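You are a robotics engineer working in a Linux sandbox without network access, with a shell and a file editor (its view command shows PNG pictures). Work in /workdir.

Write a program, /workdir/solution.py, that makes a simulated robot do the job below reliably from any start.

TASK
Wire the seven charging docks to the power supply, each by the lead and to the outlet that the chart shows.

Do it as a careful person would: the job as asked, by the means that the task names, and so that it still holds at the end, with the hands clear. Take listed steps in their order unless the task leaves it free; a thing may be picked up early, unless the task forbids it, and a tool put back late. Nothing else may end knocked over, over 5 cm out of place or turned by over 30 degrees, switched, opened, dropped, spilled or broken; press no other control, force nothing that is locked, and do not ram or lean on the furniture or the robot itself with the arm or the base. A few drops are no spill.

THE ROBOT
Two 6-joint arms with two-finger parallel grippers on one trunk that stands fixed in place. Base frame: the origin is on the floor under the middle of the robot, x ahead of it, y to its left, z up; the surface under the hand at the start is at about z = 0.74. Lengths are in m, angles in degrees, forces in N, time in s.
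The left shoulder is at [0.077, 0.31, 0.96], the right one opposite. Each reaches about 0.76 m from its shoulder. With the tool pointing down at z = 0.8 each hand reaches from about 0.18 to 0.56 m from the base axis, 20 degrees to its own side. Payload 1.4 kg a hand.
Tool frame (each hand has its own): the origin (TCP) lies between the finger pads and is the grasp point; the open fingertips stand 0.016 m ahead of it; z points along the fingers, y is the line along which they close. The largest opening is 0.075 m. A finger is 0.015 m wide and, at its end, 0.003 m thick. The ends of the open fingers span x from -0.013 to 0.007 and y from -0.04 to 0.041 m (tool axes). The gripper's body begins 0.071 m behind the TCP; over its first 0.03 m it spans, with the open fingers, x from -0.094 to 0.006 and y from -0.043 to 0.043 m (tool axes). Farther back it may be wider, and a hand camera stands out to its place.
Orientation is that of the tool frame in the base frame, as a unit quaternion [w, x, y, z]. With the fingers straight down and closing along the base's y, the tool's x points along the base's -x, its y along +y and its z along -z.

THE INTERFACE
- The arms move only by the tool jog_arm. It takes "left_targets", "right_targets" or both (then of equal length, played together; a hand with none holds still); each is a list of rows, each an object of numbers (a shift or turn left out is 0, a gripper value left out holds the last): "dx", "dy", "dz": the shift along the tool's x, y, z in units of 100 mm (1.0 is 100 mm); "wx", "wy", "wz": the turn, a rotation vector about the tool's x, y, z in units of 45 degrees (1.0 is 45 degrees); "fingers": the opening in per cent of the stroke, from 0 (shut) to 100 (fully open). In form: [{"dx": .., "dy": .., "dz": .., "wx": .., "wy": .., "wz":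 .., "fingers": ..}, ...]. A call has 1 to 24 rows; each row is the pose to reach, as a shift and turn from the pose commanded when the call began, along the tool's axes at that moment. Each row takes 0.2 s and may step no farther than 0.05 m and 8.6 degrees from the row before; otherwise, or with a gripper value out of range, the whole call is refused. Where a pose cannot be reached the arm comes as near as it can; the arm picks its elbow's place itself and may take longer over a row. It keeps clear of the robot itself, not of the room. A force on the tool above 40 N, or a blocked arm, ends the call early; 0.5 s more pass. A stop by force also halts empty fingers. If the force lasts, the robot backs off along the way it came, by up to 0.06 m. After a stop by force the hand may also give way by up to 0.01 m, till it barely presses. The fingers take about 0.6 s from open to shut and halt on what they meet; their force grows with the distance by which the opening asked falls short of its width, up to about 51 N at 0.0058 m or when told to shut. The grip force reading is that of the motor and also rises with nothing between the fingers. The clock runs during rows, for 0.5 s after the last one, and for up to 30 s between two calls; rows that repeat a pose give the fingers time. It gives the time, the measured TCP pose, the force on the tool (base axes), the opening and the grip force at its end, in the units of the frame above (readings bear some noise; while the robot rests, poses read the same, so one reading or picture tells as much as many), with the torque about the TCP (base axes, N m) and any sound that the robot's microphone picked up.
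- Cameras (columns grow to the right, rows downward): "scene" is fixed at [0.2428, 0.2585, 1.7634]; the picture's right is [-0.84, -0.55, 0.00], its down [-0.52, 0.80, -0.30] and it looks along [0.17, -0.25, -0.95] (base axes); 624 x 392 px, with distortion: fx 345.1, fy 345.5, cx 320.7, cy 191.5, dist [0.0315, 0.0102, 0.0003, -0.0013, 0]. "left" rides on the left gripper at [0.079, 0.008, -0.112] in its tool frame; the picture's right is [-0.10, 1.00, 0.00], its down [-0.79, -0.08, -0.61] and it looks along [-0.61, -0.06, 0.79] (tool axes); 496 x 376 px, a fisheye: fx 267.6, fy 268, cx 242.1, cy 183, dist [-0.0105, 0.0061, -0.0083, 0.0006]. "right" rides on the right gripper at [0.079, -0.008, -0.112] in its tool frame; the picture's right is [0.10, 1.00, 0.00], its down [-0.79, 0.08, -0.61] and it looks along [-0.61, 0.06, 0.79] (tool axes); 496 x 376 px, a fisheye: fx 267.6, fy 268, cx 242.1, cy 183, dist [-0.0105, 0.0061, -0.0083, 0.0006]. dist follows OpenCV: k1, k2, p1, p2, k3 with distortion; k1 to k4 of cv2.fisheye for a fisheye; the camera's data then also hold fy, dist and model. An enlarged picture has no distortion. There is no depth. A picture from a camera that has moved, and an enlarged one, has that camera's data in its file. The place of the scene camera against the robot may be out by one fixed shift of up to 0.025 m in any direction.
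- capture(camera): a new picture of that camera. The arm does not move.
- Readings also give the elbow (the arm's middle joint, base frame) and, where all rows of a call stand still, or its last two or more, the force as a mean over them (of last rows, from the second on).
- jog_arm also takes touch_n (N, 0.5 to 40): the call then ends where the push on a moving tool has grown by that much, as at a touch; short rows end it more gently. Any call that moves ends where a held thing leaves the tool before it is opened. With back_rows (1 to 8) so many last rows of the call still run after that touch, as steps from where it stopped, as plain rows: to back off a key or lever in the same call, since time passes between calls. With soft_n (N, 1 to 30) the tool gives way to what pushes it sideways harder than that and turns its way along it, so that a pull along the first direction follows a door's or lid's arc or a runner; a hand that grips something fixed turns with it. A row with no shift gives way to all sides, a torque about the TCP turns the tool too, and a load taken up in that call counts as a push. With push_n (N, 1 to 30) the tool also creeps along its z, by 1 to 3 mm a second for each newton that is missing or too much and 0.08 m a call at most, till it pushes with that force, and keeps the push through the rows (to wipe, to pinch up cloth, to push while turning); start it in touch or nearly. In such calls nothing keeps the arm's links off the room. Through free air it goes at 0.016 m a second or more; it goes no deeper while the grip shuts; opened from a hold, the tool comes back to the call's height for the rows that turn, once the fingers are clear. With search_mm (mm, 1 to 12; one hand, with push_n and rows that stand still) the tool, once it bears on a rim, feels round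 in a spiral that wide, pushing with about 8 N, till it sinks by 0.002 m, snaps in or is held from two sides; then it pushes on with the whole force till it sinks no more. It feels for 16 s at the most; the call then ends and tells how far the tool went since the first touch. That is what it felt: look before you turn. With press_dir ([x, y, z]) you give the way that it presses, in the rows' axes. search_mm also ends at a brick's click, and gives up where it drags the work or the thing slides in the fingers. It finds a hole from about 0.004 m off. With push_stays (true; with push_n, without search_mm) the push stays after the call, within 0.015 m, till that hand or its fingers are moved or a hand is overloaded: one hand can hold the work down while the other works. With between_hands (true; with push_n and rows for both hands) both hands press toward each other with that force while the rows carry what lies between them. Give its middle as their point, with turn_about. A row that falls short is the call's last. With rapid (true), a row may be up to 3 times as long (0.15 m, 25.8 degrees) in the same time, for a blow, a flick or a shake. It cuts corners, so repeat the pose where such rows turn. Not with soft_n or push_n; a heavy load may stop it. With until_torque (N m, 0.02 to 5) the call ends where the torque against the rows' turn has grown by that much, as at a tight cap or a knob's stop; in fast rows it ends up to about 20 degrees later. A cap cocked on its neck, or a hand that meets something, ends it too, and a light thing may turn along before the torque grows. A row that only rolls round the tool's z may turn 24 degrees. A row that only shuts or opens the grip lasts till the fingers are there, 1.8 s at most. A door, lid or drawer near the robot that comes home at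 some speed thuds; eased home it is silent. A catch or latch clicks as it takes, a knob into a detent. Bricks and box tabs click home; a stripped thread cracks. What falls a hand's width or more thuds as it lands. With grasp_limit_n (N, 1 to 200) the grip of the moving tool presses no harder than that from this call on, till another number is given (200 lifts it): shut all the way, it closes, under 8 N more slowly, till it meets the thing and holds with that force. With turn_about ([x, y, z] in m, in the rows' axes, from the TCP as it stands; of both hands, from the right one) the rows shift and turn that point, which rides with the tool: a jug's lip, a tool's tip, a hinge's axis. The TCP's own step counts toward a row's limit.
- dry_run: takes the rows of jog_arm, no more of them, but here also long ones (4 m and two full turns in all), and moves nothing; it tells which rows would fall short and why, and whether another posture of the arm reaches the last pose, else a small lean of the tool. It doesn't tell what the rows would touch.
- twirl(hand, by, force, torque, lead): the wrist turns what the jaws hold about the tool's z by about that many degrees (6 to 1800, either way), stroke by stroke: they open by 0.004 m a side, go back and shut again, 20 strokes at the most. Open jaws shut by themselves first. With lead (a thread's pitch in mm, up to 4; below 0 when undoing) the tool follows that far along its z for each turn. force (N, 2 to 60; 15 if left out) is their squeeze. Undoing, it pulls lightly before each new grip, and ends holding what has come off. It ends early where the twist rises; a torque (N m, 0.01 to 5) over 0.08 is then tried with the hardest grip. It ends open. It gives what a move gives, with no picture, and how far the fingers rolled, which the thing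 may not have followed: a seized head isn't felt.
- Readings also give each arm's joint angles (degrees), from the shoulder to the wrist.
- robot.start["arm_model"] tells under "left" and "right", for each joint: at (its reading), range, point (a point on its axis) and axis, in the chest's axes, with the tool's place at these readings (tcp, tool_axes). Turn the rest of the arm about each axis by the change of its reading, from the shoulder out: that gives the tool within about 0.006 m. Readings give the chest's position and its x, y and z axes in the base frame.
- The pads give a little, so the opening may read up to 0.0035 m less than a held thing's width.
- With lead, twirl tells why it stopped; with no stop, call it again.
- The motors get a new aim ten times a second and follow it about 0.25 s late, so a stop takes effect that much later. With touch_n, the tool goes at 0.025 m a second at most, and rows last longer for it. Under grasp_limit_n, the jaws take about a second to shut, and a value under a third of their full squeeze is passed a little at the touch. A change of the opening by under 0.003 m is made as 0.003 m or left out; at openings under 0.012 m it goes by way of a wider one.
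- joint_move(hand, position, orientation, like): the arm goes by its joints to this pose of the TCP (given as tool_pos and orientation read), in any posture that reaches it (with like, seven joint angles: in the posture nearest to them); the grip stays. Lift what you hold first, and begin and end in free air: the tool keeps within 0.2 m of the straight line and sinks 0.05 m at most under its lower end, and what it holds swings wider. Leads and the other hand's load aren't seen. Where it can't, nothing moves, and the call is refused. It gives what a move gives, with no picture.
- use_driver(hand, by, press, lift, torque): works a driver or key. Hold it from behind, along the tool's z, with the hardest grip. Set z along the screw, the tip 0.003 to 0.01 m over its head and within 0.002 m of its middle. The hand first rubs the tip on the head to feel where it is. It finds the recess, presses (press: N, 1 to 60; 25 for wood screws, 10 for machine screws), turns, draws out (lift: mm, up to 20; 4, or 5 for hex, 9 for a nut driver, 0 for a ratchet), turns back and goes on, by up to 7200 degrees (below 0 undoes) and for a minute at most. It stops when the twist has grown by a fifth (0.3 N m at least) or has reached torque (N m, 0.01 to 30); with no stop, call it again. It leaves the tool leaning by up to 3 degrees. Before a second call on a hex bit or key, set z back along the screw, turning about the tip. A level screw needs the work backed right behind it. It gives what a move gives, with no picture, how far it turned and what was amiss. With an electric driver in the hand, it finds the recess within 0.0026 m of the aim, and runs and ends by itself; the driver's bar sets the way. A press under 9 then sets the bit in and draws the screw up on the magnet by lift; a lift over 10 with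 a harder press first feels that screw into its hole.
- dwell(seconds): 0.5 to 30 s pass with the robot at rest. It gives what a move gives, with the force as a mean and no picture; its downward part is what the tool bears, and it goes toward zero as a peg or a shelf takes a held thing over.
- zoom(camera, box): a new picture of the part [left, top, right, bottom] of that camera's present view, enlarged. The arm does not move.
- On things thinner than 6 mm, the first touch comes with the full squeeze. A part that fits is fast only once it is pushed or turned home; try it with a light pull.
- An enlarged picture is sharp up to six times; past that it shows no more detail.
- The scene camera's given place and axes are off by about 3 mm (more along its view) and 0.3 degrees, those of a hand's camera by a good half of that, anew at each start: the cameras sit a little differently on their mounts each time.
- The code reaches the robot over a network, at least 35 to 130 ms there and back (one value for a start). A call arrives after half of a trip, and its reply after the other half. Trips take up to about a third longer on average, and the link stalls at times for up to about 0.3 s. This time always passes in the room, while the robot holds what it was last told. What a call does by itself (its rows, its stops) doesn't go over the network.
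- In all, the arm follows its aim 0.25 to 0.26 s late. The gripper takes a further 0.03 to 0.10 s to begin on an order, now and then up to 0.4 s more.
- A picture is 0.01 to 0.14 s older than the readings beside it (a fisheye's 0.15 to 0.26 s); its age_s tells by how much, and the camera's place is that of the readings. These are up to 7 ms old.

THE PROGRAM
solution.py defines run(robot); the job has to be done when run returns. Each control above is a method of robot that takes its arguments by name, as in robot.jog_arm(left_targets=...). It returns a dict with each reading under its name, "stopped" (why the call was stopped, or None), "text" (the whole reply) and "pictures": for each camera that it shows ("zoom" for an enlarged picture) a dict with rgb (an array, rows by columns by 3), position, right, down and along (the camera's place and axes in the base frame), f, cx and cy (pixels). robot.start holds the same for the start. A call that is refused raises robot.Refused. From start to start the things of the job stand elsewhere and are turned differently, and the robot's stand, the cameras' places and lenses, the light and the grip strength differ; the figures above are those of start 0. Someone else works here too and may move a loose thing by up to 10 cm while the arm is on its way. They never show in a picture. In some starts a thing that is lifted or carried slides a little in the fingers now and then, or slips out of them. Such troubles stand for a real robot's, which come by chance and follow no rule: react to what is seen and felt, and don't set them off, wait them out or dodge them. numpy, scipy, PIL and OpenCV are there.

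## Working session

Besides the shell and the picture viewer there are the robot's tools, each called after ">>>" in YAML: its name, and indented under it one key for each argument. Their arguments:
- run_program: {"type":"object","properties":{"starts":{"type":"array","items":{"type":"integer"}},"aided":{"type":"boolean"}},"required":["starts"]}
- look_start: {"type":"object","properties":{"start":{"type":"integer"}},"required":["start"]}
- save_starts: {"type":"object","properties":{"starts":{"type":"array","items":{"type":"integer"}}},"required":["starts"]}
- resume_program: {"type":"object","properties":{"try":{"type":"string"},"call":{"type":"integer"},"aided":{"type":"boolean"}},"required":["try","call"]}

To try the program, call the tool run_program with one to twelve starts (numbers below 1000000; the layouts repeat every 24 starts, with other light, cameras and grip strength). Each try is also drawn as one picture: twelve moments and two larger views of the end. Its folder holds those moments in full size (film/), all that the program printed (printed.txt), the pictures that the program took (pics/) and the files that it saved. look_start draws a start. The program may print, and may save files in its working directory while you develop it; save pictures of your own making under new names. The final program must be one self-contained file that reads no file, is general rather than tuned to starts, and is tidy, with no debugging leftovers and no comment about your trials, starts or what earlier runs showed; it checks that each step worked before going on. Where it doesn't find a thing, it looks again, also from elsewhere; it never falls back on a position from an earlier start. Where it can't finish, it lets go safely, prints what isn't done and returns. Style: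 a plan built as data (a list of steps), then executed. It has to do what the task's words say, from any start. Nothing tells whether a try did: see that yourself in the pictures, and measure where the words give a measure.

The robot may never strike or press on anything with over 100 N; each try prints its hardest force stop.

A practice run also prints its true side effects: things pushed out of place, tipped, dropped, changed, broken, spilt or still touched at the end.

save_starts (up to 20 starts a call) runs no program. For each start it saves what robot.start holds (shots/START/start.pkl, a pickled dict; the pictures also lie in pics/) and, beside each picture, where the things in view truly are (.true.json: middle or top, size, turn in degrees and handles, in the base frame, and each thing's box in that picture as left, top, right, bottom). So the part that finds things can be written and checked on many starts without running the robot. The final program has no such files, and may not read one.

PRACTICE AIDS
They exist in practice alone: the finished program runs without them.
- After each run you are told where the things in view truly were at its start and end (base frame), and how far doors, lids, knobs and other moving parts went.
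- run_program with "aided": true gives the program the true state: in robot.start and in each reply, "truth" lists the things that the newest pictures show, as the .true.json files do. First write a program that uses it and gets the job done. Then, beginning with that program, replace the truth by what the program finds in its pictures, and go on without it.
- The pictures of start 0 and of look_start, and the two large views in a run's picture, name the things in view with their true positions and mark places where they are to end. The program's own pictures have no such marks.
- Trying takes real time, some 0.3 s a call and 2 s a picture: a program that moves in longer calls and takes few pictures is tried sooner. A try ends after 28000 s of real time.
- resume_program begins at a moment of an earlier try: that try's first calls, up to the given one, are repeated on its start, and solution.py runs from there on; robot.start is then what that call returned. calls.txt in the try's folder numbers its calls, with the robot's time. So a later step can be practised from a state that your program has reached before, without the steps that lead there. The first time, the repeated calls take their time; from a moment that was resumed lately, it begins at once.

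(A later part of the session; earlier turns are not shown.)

View /workdir/v/a.png

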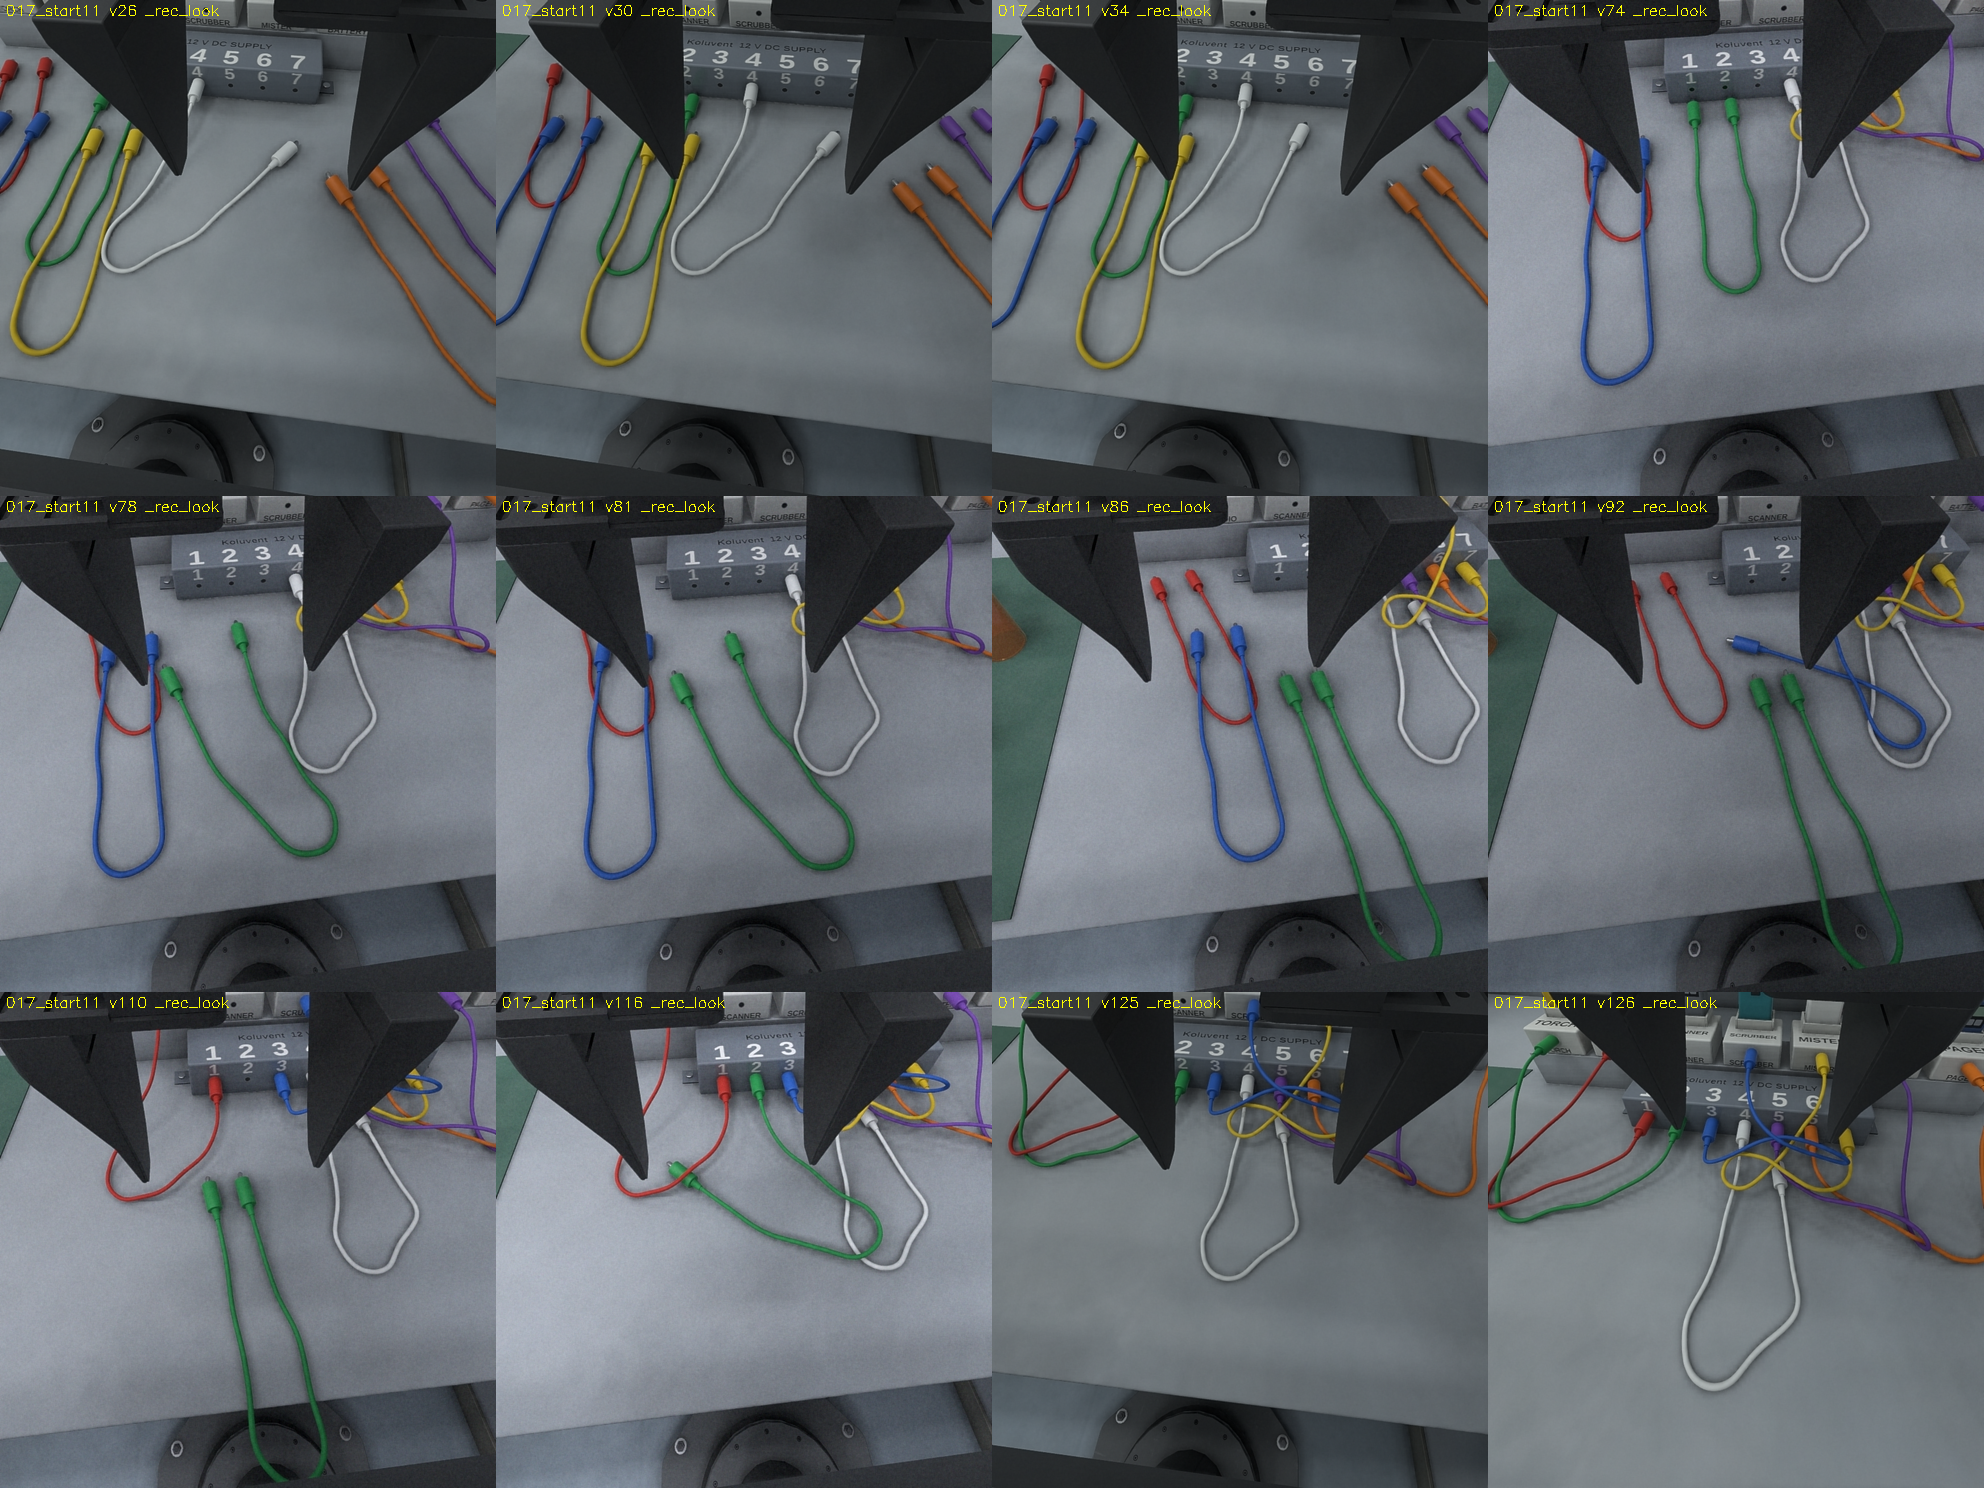

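```bash
cd /workdir; ls; wc -l src/*; cat dev/build.sh; cat src/a_base.py src/b_station.py
```

```text
__pycache__
dev
pics
runs
shots
solution.py
src
src_old14
src_old16
start0
v
  153 src/a_base.py
  122 src/b_station.py
  250 src/c_plugs.py
  296 src/d_arm.py
   69 src/e_cell.py
  283 src/f_hand.py
  378 src/g_job.py
 1551 total
#!/bin/bash
cd /workdir
cat src/[a-z]_*.py dev/tail_rec.py > solution.py
echo "MODE='${1:-A}'" >> solution.py
python3 -m py_compile solution.py
"""Wire seven charging docks to the power supply as the chart shows.

All geometry is in the station frame: its origin is the mouth of outlet 4, x points into the
sockets, y to the left and z up. The hand cameras place themselves in that frame by the sockets
and the print round them, so the errors of the arm's own readings drop out.
"""
import collections
import contextlib
import itertools

import cv2
import numpy as np
from scipy import ndimage
from scipy.optimize import least_squares
from scipy.spatial.transform import Rotation

MM = 0.001
DEG = np.pi / 180
UP = np.array([0, 0, 1.0])

# The docks from left to right, and the chart: outlet, lead, dock.
DOCKS = ("torch", "radio", "scanner", "scrubber", "mister", "battery", "pager")
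CHART = ((1, "red", "radio"), (2, "green", "torch"), (3, "blue", "scrubber"),
         (4, "white", "scanner"), (5, "purple", "battery"), (6, "orange", "pager"),
         (7, "yellow", "mister"))

# Sizes of the station.
TABLE = -25 * MM
DOCK_FACE, DOCK_LEVEL = 75 * MM, 55 * MM
SOCKETS = {f"outlet {k + 1}": np.array([0, (3 - k) * 40 * MM, 0]) for k in range(7)}
SOCKETS.update({f"{name} dock": np.array([DOCK_FACE, (3 - k) * 90 * MM, DOCK_LEVEL])
                for k, name in enumerate(DOCKS)})
HOLES = np.array(list(SOCKETS.values()))
BENCH = (-415 * MM, 410 * MM, 100 * MM)  # the wall on the right; the side and top of the things on the left


def on_station(spots, margin=0.0):
    """Whether spots of the table lie under or behind the supply or the docks' riser."""
    x, y = spots[..., 0] + margin, np.abs(spots[..., 1]) - margin
    return ((x > 0) & (y < 150 * MM)) | (x > 70 * MM)


class Trouble(Exception):
    """A step did not work out; the text says why."""


# ---------------------------------------------------------------------------------- geometry

def pose(rotation=np.eye(3), position=(0, 0, 0)):
    T = np.eye(4)
    T[:3, :3], T[:3, 3] = rotation, position
    return T


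def turn(vector):
    return cv2.Rodrigues(np.asarray(vector, float))[0]


def turn_vector(rotation):
    return Rotation.from_matrix(rotation).as_rotvec()


def squared_up(matrix):
    u, _, v = np.linalg.svd(matrix)
    return u @ v


def unit(vector):
    return vector / np.linalg.norm(vector, axis=-1, keepdims=True)


def apply(T, points):
    return np.asarray(points) @ T[:3, :3].T + T[:3, 3]


def nudged(T, step):
    """T shifted by step[:3] and turned about its own origin by step[3:], in outer axes."""
    return pose(turn(step[3:]) @ T[:3, :3], T[:3, 3] + step[:3])


def shifted(T, shift):
    return pose(T[:3, :3], T[:3, 3] + shift)


def difference(A, B):
    """The step that nudges B to A."""
    return np.r_[A[:3, 3] - B[:3, 3], turn_vector(A[:3, :3] @ B[:3, :3].T)]


def stages(A, B, stride):
    """Poses on the straight way from A to B, at most a stride apart; the last one is B."""
    gap = difference(B, A)
    count = int(np.linalg.norm(gap[:3]) / stride) + 1
    return [nudged(A, gap * (k + 1) / count) for k in range(count)]


def distance(A, B):
    return np.linalg.norm(A[:3, 3] - B[:3, 3])


def tool_pose(position, tilt, heading=0.0):
    """The tool with its fingers leaning by tilt from straight down toward the heading."""
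    return pose(turn([0, 0, heading]) @ turn([0, -tilt, 0]) @ np.diag([-1.0, 1.0, -1.0]), position)


def camera_pose(picture):
    axes = np.array([picture["right"], picture["down"], picture["along"]], float).T
    return pose(squared_up(axes), picture["position"])


class View:
    """An enlarged picture and the pose of its camera."""

    def __init__(self, picture, camera):
        self.rgb = picture["rgb"].astype(np.float32)
        self.grey = np.log(self.rgb.mean(axis=2) + 4)
        self.focal = float(picture["f"])
        self.centre = np.array([picture["cx"], picture["cy"]], float)
        self.camera = camera

    def local(self, points):
        return (np.asarray(points) - self.camera[:3, 3]) @ self.camera[:3, :3]

    def project(self, points):
        local = self.local(points)
        return local[..., :2] / np.maximum(local[..., 2:], 1e-3) * self.focal + self.centre

    def rays(self, pixels):
        flat = (np.asarray(pixels) - self.centre) / self.focal
        return np.concatenate([flat, np.ones_like(flat[..., :1])], axis=-1) @ self.camera[:3, :3].T

    def on_plane(self, pixels, axis, level):
        rays, eye = self.rays(pixels), self.camera[:3, 3]
        return eye + rays * (level - eye[axis]) / rays[..., axis:axis + 1]

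    def inside(self, pixels, margin=0):
        size = np.array(self.grey.shape[::-1]) - 1
        return np.all((pixels >= margin) & (pixels <= size - margin), axis=-1)


def sample(image, pixels):
    """The image's values at pixels of any shape [..., 2]."""
    grid = np.asarray(pixels, np.float32)
    flat = grid.reshape(-1, grid.shape[-2], 2)
    values = cv2.remap(image, flat, None, cv2.INTER_LINEAR, borderMode=cv2.BORDER_REPLICATE)
    return values.reshape(grid.shape[:-1] + image.shape[2:])


def peak_offset(before, at, after):
    """Where a parabola through three values round a peak has its top."""
    return np.clip(0.5 * (before - after) / np.minimum(before - 2 * at + after, -1e-9), -1, 1)


# ------------------------------------------------------------------------ seeing the station

def find_holes(view):
    """The middles of the dark round spots in a picture, in pixels."""
    grey = cv2.GaussianBlur(view.grey, (0, 0), 0.7)
    radii = view.focal * 3 * MM / np.geomspace(0.45, 0.12, 7)
    layers = []
    for radius in radii:
        soft = cv2.GaussianBlur(grey, (0, 0), radius / np.sqrt(2))
        xx, yy, xy = (cv2.Sobel(soft, cv2.CV_32F, *order) for order in ((2, 0), (0, 2), (1, 1)))
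        layers.append(radius ** 2 / 16 * (xx + yy - np.sqrt((xx - yy) ** 2 + 4 * xy ** 2)))
    layers = np.array(layers)
    peaks = (layers == ndimage.maximum_filter(layers, size=(3, 5, 5))) & (layers > 0.04)
    angles = np.linspace(0, 2 * np.pi, 24, endpoint=False)
    fan = np.c_[np.cos(angles), np.sin(angles)][:, None] * np.linspace(0, 1.8, 19)[:, None]
    holes = []
    for layer, row, column in zip(*np.nonzero(peaks)):
        middle, radius = np.array([column, row], float), radii[layer]
        if not view.inside(middle, 1.8 * radius):
            continue
        for _ in range(4):
            profile = sample(grey, middle + radius * fan)
            floor, rim = profile[:, :3].mean(), profile[:, 10:].max(axis=1)
            dark = np.clip(((floor + np.median(rim)) / 2 - profile) / 0.05 + 0.5, 0, 1)
            reach = np.minimum.accumulate(dark, axis=1).sum(axis=1) / 10
            middle = middle + 2 * radius * (reach[:, None] * fan[:, 10]).mean(axis=0)
        waves = np.abs(np.fft.rfft(reach)) / max(reach.sum(), 1e-6)
        if rim.min() - floor > 0.15 and waves[2] < 0.2 and np.linalg.norm(waves[3:]) < 0.04:
            if all(np.hypot(*(other - middle)) > 3 for other in holes):
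                holes.append(middle)
    return np.array(holes).reshape(-1, 2)


def find_socket(view, middle, reach=6 * MM):
    """The pixel of a socket that is expected near a point, even if half hidden; else None."""
    grain = 0.15 * MM
    steps = np.arange(-reach - 4 * MM, reach + 4 * MM, grain)
    face = middle + np.stack(np.broadcast_arrays(0, steps, steps[:, None]), axis=-1)
    patch = cv2.GaussianBlur(sample(view.grey, view.project(face)), (0, 0), 1.5)
    slopes = [cv2.Sobel(patch, cv2.CV_32F, *order) / 8 for order in ((1, 0), (0, 1))]
    size = np.hypot(*slopes)
    count, votes = len(steps), 0
    for angle in np.arange(0, 360, 7.5) * DEG:
        outward = np.array([np.cos(angle), np.sin(angle)])
        radial = np.maximum(slopes[0] * outward[0] + slopes[1] * outward[1], 0)
        vote = (radial / (size + 1e-6)) ** 6 * size / (size + 0.04)
        shift = np.c_[np.eye(2), -outward * 3 * MM / grain]
        votes = votes + cv2.warpAffine(vote.astype(np.float32), shift, (count, count)) / 48
    votes[np.hypot(steps, steps[:, None]) > reach] = 0
    row, column = np.unravel_index(votes.argmax(), votes.shape)
    if votes.max() < 0.3:
        return None
    top = np.maximum(votes[row - 4:row + 5, column - 4:column + 5] - 0.8 * votes.max(), 0)
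    return view.project(np.tensordot(top / top.sum(), face[row - 4:row + 5, column - 4:column + 5]))


def fit_camera(view, points, pixels, prior, slack, noise=0.3):
    """Moves the view's camera till points fall on their pixels, within slack of the prior.

    Returns each point's remaining error in pixels and the information matrix of the fit.
    """
    stiffness = np.diag(1 / np.square(slack))
    for lap in range(8):
        local, axes = view.local(points), view.camera[:3, :3]
        error = pixels - view.project(points)
        slope = np.zeros((len(points), 2, 3))
        slope[:, 0, 0] = slope[:, 1, 1] = 1
        slope[:, :, 2] = -local[:, :2] / local[:, 2:]
        slope = slope @ axes.T * (view.focal / local[:, 2, None, None])
        lever = (points - view.camera[:3, 3])[:, None]
        slope = np.concatenate([-slope, np.cross(slope, lever)], axis=2)
        size = np.linalg.norm(error, axis=1)
        weight = 1 / noise ** 2 / (1 + (size / max(2 * noise, 1.5 * np.median(size))) ** 4)
        seen = np.einsum("n,nij,nik->jk", weight, slope, slope)
        pull = np.einsum("n,nij,ni->j", weight, slope, error)
        pull += stiffness @ difference(prior, view.camera)
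        view.camera = nudged(view.camera, np.linalg.solve(seen + stiffness, pull))
    return np.linalg.norm(pixels - view.project(points), axis=1), seen


def pair_up(view, holes, tolerance):
    """The sockets that a hole lies near in the picture, and those holes."""
    if len(holes) == 0:
        return np.zeros(0, int), holes
    gaps = np.linalg.norm(view.project(HOLES)[:, None] - holes, axis=2)
    near = gaps.min(axis=1) < tolerance
    return np.flatnonzero(near), holes[gaps.argmin(axis=1)[near]]


def recognise_station(view):
    """Places a view by the pattern of the sockets, knowing only roughly how it is turned."""
    holes, prior = find_holes(view), view.camera
    slack = np.r_[[1.0] * 3, [5 * DEG] * 3]
    rays = view.rays(holes)
    flat = rays / rays[:, :1]
    options = []
    for a, b in np.ndindex(len(holes), len(holes)):
        step = flat[a] - flat[b]
        if step[1] < 0.1 or step[1] > 0.32 or abs(step[2]) > 0.3 * step[1]:
            continue
        for k in range(6):
            view.camera = pose(prior[:3, :3], HOLES[k] - flat[a] * 40 * MM / step[1])
            which, pixels = [k, k + 1], holes[[a, b]]
            for tolerance in (0.04, 0.02, 0.01, 0.003):
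                fit_camera(view, HOLES[which], pixels, prior, slack)
                which, pixels = pair_up(view, holes, tolerance * view.focal)
                if len(which) < 3:
                    break
            else:
                if np.sum(which >= 7) >= 1 and np.sum(which < 7) >= 3:
                    options.append((len(which), view.camera, which, pixels))
    view.camera = prior
    if not options:
        return None
    count, camera, which, pixels = max(options, key=lambda option: option[0])
    rivals = [n for n, other, _, _ in options if abs(other[1, 3] - camera[1, 3]) > 20 * MM]
    if count < max([6] + [n + 1 for n in rivals]):
        return None
    view.camera = camera
    return fit_camera(view, HOLES[which], pixels, prior, slack)
```

```bash
cd /workdir; cat src/c_plugs.py
```

```text
# -------------------------------------------------------------------------- seeing the plugs

# A plug's frame lies in the middle of its body, with x toward the barrel.
RADIUS, HALF = 7.5 * MM, 14.55 * MM
TIP = np.array([24 * MM, 0, 0])
CABLE = 2.3 * MM  # the radius of a cable
STRIDE = 5 * MM  # the step in which a cable is followed
HUES = {"red": 0, "orange": 23, "yellow": 50, "green": 138, "blue": 220, "purple": 275}
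COLOURS = tuple(colour for _, colour, _ in CHART)


def plug_pose(x, y, z, heading, pitch=0.0):
    return pose(turn([0, 0, heading]) @ turn([0, -pitch, 0]), [x, y, z])


def heading_of(T):
    return np.arctan2(T[1, 0], T[0, 0])


def pitch_of(T):
    return np.arcsin(np.clip(T[2, 0], -1, 1))


def table_brightness(view, light, plain):
    """How bright the bare table would be at each pixel."""
    step = 6
    rows, columns = np.mgrid[:light.shape[0]:step, :light.shape[1]:step]
    pixels = np.stack([columns, rows], axis=-1)
    spots = view.on_plane(pixels, 2, TABLE)
    bare = plain[::step, ::step] & (view.rays(pixels)[..., 2] < -0.1) & ~on_station(spots)
    values = light[::step, ::step]
    if bare.sum() < 50:
        return np.full_like(light, np.median(light))
    ground = np.full_like(values, np.percentile(values[bare], 65))
    for blur, low, high in ((14, 0.55, 1.35), (8, 0.75, 1.2), (6, 0.85, 1.12)):
        weight = (bare & (values > low * ground) & (values < high * ground)).astype(np.float32)
        total, count = (cv2.GaussianBlur(image, (0, 0), blur) for image in (values * weight, weight))
        ground = (total + 0.02 * ground) / (count + 0.02)
    return cv2.resize(ground, light.shape[::-1])


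def colour_layers(view):
    """For each lead, an image that falls off at the lead's edge, and a mask of its colour."""
    if not hasattr(view, "layers"):
        rgb = cv2.GaussianBlur(view.rgb, (0, 0), 0.8)
        top = rgb.max(axis=2)
        plain = (top - rgb.min(axis=2) < 0.3 * top) & (top > 60)
        cast = np.median(rgb[plain], axis=0) if plain.sum() > 500 else np.ones(3)
        rgb = (rgb * cast.mean() / cast).astype(np.float32)
        hue, saturation, value = cv2.split(cv2.cvtColor(rgb, cv2.COLOR_RGB2HSV))
        off = np.abs((hue - np.array(list(HUES.values()))[:, None, None] + 180) % 360 - 180)
        chroma = saturation * value
        vivid = (saturation > 0.3) & (chroma > 15)
        view.layers = {}
        for k, colour in enumerate(HUES):
            own = (off.argmin(axis=0) == k) & (off[k] < 35)
            softened = cv2.GaussianBlur(own.astype(np.float32), (0, 0), 0.7)
            view.layers[colour] = (chroma * np.minimum(1, 2 * softened), own & vivid)
        light = rgb.min(axis=2)
        ground = table_brightness(view, light, saturation < 0.2)
        view.layers["white"] = (light, (light > 1.14 * ground + 2) & (saturation < 0.2))
    return view.layers


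def lead_masks(view, colour):
    """Where a lead shows in a picture, and where the other leads do."""
    layers = colour_layers(view)
    others = np.any([layers[other][1] for other in COLOURS if other != colour], axis=0)
    return layers[colour][1].astype(np.float32), others.astype(np.float32)


def share_of(view, mask, frame, xs, ys, z=0):
    """The share of a level patch (in mm, in a plug's or cable's frame) that a mask covers."""
    patch = np.stack(np.broadcast_arrays(np.asarray(xs)[:, None], ys, z), axis=-1) * MM
    return sample(mask, view.project(apply(frame, patch))).mean()


def outline(view, plug):
    """Points on the outline of a plug's body, in the plug's frame, with their picture normals."""
    eye = apply(np.linalg.inv(plug), view.camera[:3, 3])
    facing = np.arctan2(eye[2], eye[1])
    spread = np.arccos(min(1.0, RADIUS / np.hypot(eye[1], eye[2])))
    points, tangents = [], []
    for angle in (facing - spread, facing + spread):
        for x in np.linspace(-HALF + 2 * MM, HALF - 2 * MM, 14):
            points.append([x, RADIUS * np.cos(angle), RADIUS * np.sin(angle)])
            tangents.append([1, 0, 0])
    for end in (-1, 1):
        far_rim = end * eye[0] > HALF
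        middle, span = (facing + np.pi, np.pi - spread) if far_rim else (facing, spread)
        rim = RADIUS - 0.15 * MM
        for angle in middle + span * np.linspace(-0.85, 0.85, 16):
            points.append([end * (HALF - 0.5 * MM), rim * np.cos(angle), rim * np.sin(angle)])
            tangents.append([0, -np.sin(angle), np.cos(angle)])
    points, tangents = np.array(points), np.array(tangents)
    pixels = view.project(apply(plug, points))
    along = unit(view.project(apply(plug, points + 0.1 * MM * tangents)) - pixels)
    normals = np.c_[along[:, 1], -along[:, 0]]
    outward = np.sum(normals * (pixels - view.project(plug[:3, 3])), axis=1)
    normals *= np.sign(outward)[:, None]

    # Where the strain relief leaves the body there is no edge to see.
    root, tail = view.project(apply(plug, [[-HALF, 0, 0], [-HALF - 25 * MM, 0, 0]]))
    share = np.clip((pixels - root) @ (tail - root) / np.sum((tail - root) ** 2), 0, 1)
    gap = np.linalg.norm(pixels - root - share[:, None] * (tail - root), axis=1)
    free = gap > 4.2 * MM * view.focal / view.local(plug[:3, 3])[2]
    return points[free], normals[free]


def fit_plug(view, colour, prior, slack, reach=4 * MM, shaded=False):
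    """Fits a plug's outline to the picture's edges, within slack (plug axes) of the prior.

    Returns the pose and the share of the unhidden outline that lies on an edge. A shaded plug
    may be darker than what is behind it.
    """
    layer, plug, slack = colour_layers(view)[colour][0], prior, np.asarray(slack)
    step, agreement, others = np.zeros(6), 0.0, lead_masks(view, colour)[1]

    def moved(step):
        return prior @ pose(turn(step[3:]), step[:3])

    for window in reach * np.array([1, 0.7, 0.45, 0.3, 0.2]) + 0.4 * MM:
        points, normals = outline(view, plug)
        pixels, scale = view.project(apply(plug, points)), view.focal / view.local(plug[:3, 3])[2]
        if not (scale > 0 and view.inside(pixels, 2).mean() > 0.7):
            return prior, 0.0
        offsets = np.arange(-np.ceil(window * scale) - 2, np.ceil(window * scale) + 2.1, 0.5)
        profile = sample(layer, pixels[:, None] + normals[:, None] * offsets[:, None])
        fall = -ndimage.gaussian_filter1d(profile, max(1.5, 0.25 * MM * scale), axis=1, order=1)
        fall = np.abs(fall) if shaded else fall
        favoured = fall * np.exp(-0.5 * (offsets / (window * scale)) ** 2)
        each, at = np.arange(len(points)), 1 + favoured[:, 1:-1].argmax(axis=1)
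        strength = fall[each, at]
        edge = offsets[at] + 0.5 * peak_offset(fall[each, at - 1], strength, fall[each, at + 1])
        trust = np.clip(strength / max(0.5 * np.percentile(strength, 75), 1.0), 0, 1)
        hidden = sample(others, pixels - normals * 1 * MM * scale) > 0.5
        trust *= view.inside(pixels, 2) & ~hidden
        found = pixels + normals * edge[:, None]

        def misses(step):
            return np.sum((view.project(apply(moved(step), points)) - found) * normals, axis=1)

        noise = max(0.5, 0.15 * window * scale)
        for _ in range(4):
            miss = misses(step)
            slope = np.array([misses(step + 1e-5 * e) - miss for e in np.eye(6)]).T / 1e-5
            weight = trust ** 2 / noise ** 2 / (1 + (miss / noise) ** 2) / 4
            normal = slope.T @ (slope * weight[:, None]) + np.diag(slack ** -2.0)
            step = step - np.linalg.solve(normal, slope.T @ (weight * miss) + step / slack ** 2)
        plug = moved(step)
        on_edge = (np.abs(misses(step)) < max(1.0, 0.4 * MM * scale)) & (trust > 0.4)
        agreement = on_edge.mean() / max(1 - 0.8 * hidden.mean(), 0.6)
    return plug, agreement


def likeness(view, masks, middles, heading):
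    """How well a lying plug at each of these places explains a lead's mask: about 1 at best."""
    own, others = masks
    axis, middles = np.array([np.cos(heading), np.sin(heading), 0]), middles[:, None]
    sight = unit(middles - view.camera[:3, 3])
    across = np.cross(axis, sight)
    overhang = RADIUS * np.abs(sight @ axis) / np.linalg.norm(across, axis=-1)

    def shares(xs, ys, beyond=0):
        x, y = (grid.ravel() * MM for grid in np.meshgrid(xs, ys))
        pixels = view.project(middles + axis * (x + beyond * overhang)[..., None] + unit(across) * y[:, None])
        return sample(own, pixels).mean(axis=1), sample(others, pixels).mean(axis=1)

    body, over_body = shares([-12, -8, -4, 0, 4, 8, 12], [-5, 0, 5])
    tail, over_tail = shares([-17, -20, -23, -27], [0], -1)
    flanks = shares([-10, -3, 3, 10], [-10, 10])[0]
    nose = shares([17, 21], [-3, 0, 3], 1)[0]
    shoulders = shares([-18, -22], [-6.5, 6.5], -1)[0]
    return (0.8 * (body + 0.7 * np.minimum(over_body, body)) + 0.2 * (tail + 0.6 * over_tail)
            - 0.6 * flanks - 0.4 * nose - 0.3 * shoulders)


def overlaps(plug, places):
    """Whether these places are too near a plug to be the middle of another one."""
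    along, aside, _ = np.abs(apply(np.linalg.inv(plug), places)).T
    return (along < 27 * MM) & (aside < 11.5 * MM)


def find_plugs(view, colour, area):
    """The plugs of one colour that lie in an area (x0, x1, y0, y1), also under other leads.

    Returns (merit, pose) for each, the surest first; the merit is about 2 at best.
    """
    xs, ys = np.arange(area[0], area[1], MM), np.arange(area[2], area[3], MM)
    ground = np.stack(np.broadcast_arrays(xs[:, None], ys, TABLE + RADIUS), axis=-1)
    pixels, masks = view.project(ground), lead_masks(view, colour)
    own, others = ((sample(mask, pixels) > 0.5) & view.inside(pixels) & ~on_station(ground) for mask in masks)
    bridged = ndimage.binary_closing(own, iterations=5) & ndimage.binary_dilation(others)
    depth = ndimage.distance_transform_edt(own | bridged)
    thick = ndimage.binary_dilation((depth > 3.9) & (ndimage.maximum_filter(depth, size=21) < 17), iterations=2)
    places, headings = ground[::2, ::2][thick[::2, ::2]], np.arange(0, 360, 10) * DEG
    if len(places) == 0:
        return []
    scores = np.array([likeness(view, masks, places, heading) for heading in headings])
    slack = np.r_[10 * MM, 10 * MM, 2.5 * MM, 1e-6, 6 * DEG, 20 * DEG]
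    plugs = []
    for _ in range(8):
        way, place = np.unravel_index(scores.argmax(), scores.shape)
        if scores.max() < 0.45:
            break
        plug, agreement = fit_plug(view, colour, plug_pose(*places[place], headings[way]), slack, 3 * MM)
        merit = scores.max() + agreement
        scores[:, np.linalg.norm(places - places[place], axis=1) < 6 * MM] = 0
        if (agreement > 0.45 and merit > 1.12 and share_of(view, masks[0], plug, range(-12, 13), range(-5, 6)) > 0.4
                and not any(overlaps(other, plug[:3, 3]) for _, other in plugs)):
            plugs.append((merit, plug))
            scores[:, overlaps(plug, places)] = 0
    return sorted(plugs, key=lambda found: -found[0])


def trace_cable(view, colour, plug, length):
    """Follows a plug's cable back over the table, as long as it shows or lies under other leads.

    Returns a frame every STRIDE, with its x toward the plug.
    """
    own, others = lead_masks(view, colour)
    bends = np.array([0, -7, 7, -16, 16, -28, 28]) * DEG
    start = apply(plug, [-HALF - STRIDE, 0, 0])
    paths, scores, gaps = np.array([[np.r_[start, heading_of(plug)]]]), np.zeros(1), np.zeros(1)
    for level in np.maximum(start[2] - 1 * MM * np.arange(length / STRIDE), TABLE + CABLE):
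        headings = (paths[:, -1, 3, None] + bends).ravel()
        axes = np.c_[np.cos(headings), np.sin(headings), 0 * headings]
        points = np.repeat(paths[:, -1, :3], len(bends), axis=0) - STRIDE * axes
        points[:, 2] = level
        pixels = view.project(points[:, None] + np.cross(UP, axes)[:, None] * np.linspace(-2, 2, 5)[:, None] * MM)
        seen, hidden = (sample(mask, pixels).mean(axis=1) * view.inside(pixels[:, 2]) for mask in (own, others))
        gaps = (np.repeat(gaps, len(bends)) + np.where(hidden > 0.4, 1, 3)) * (seen < 0.4)
        scores = (scores[:, None] - 1.5 * bends ** 2).ravel() + seen + 0.5 * hidden
        order = np.array([k for k in np.argsort(-scores) if gaps[k] < 9], int)
        if len(order) == 0:
            break
        steps = np.c_[points, headings]
        keep = order[np.sort(np.unique(np.round(steps[order] / [MM, MM, 1, 10 * DEG]), axis=0, return_index=True)[1])[:60]]
        paths = np.concatenate([paths[keep // len(bends)], steps[keep, None]], axis=1)
        scores, gaps = scores[keep], gaps[keep]
    return [plug_pose(*step) for step in np.c_[paths[0, :, :3], ndimage.uniform_filter1d(paths[0, :, 3], 4)]]


def is_overlaid(view, colour, plugs, covers):
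    """Whether a lead of one of the colours in covers lies across the cable of these plugs."""
    frames = [frame for plug in plugs for frame in trace_cable(view, colour, plug, 190 * MM)]
    return any(share_of(view, mask, frame, [-2, 0, 2], [0]) > 0.5
               for mask in (lead_masks(view, cover)[0] for cover in covers) for frame in frames)
```

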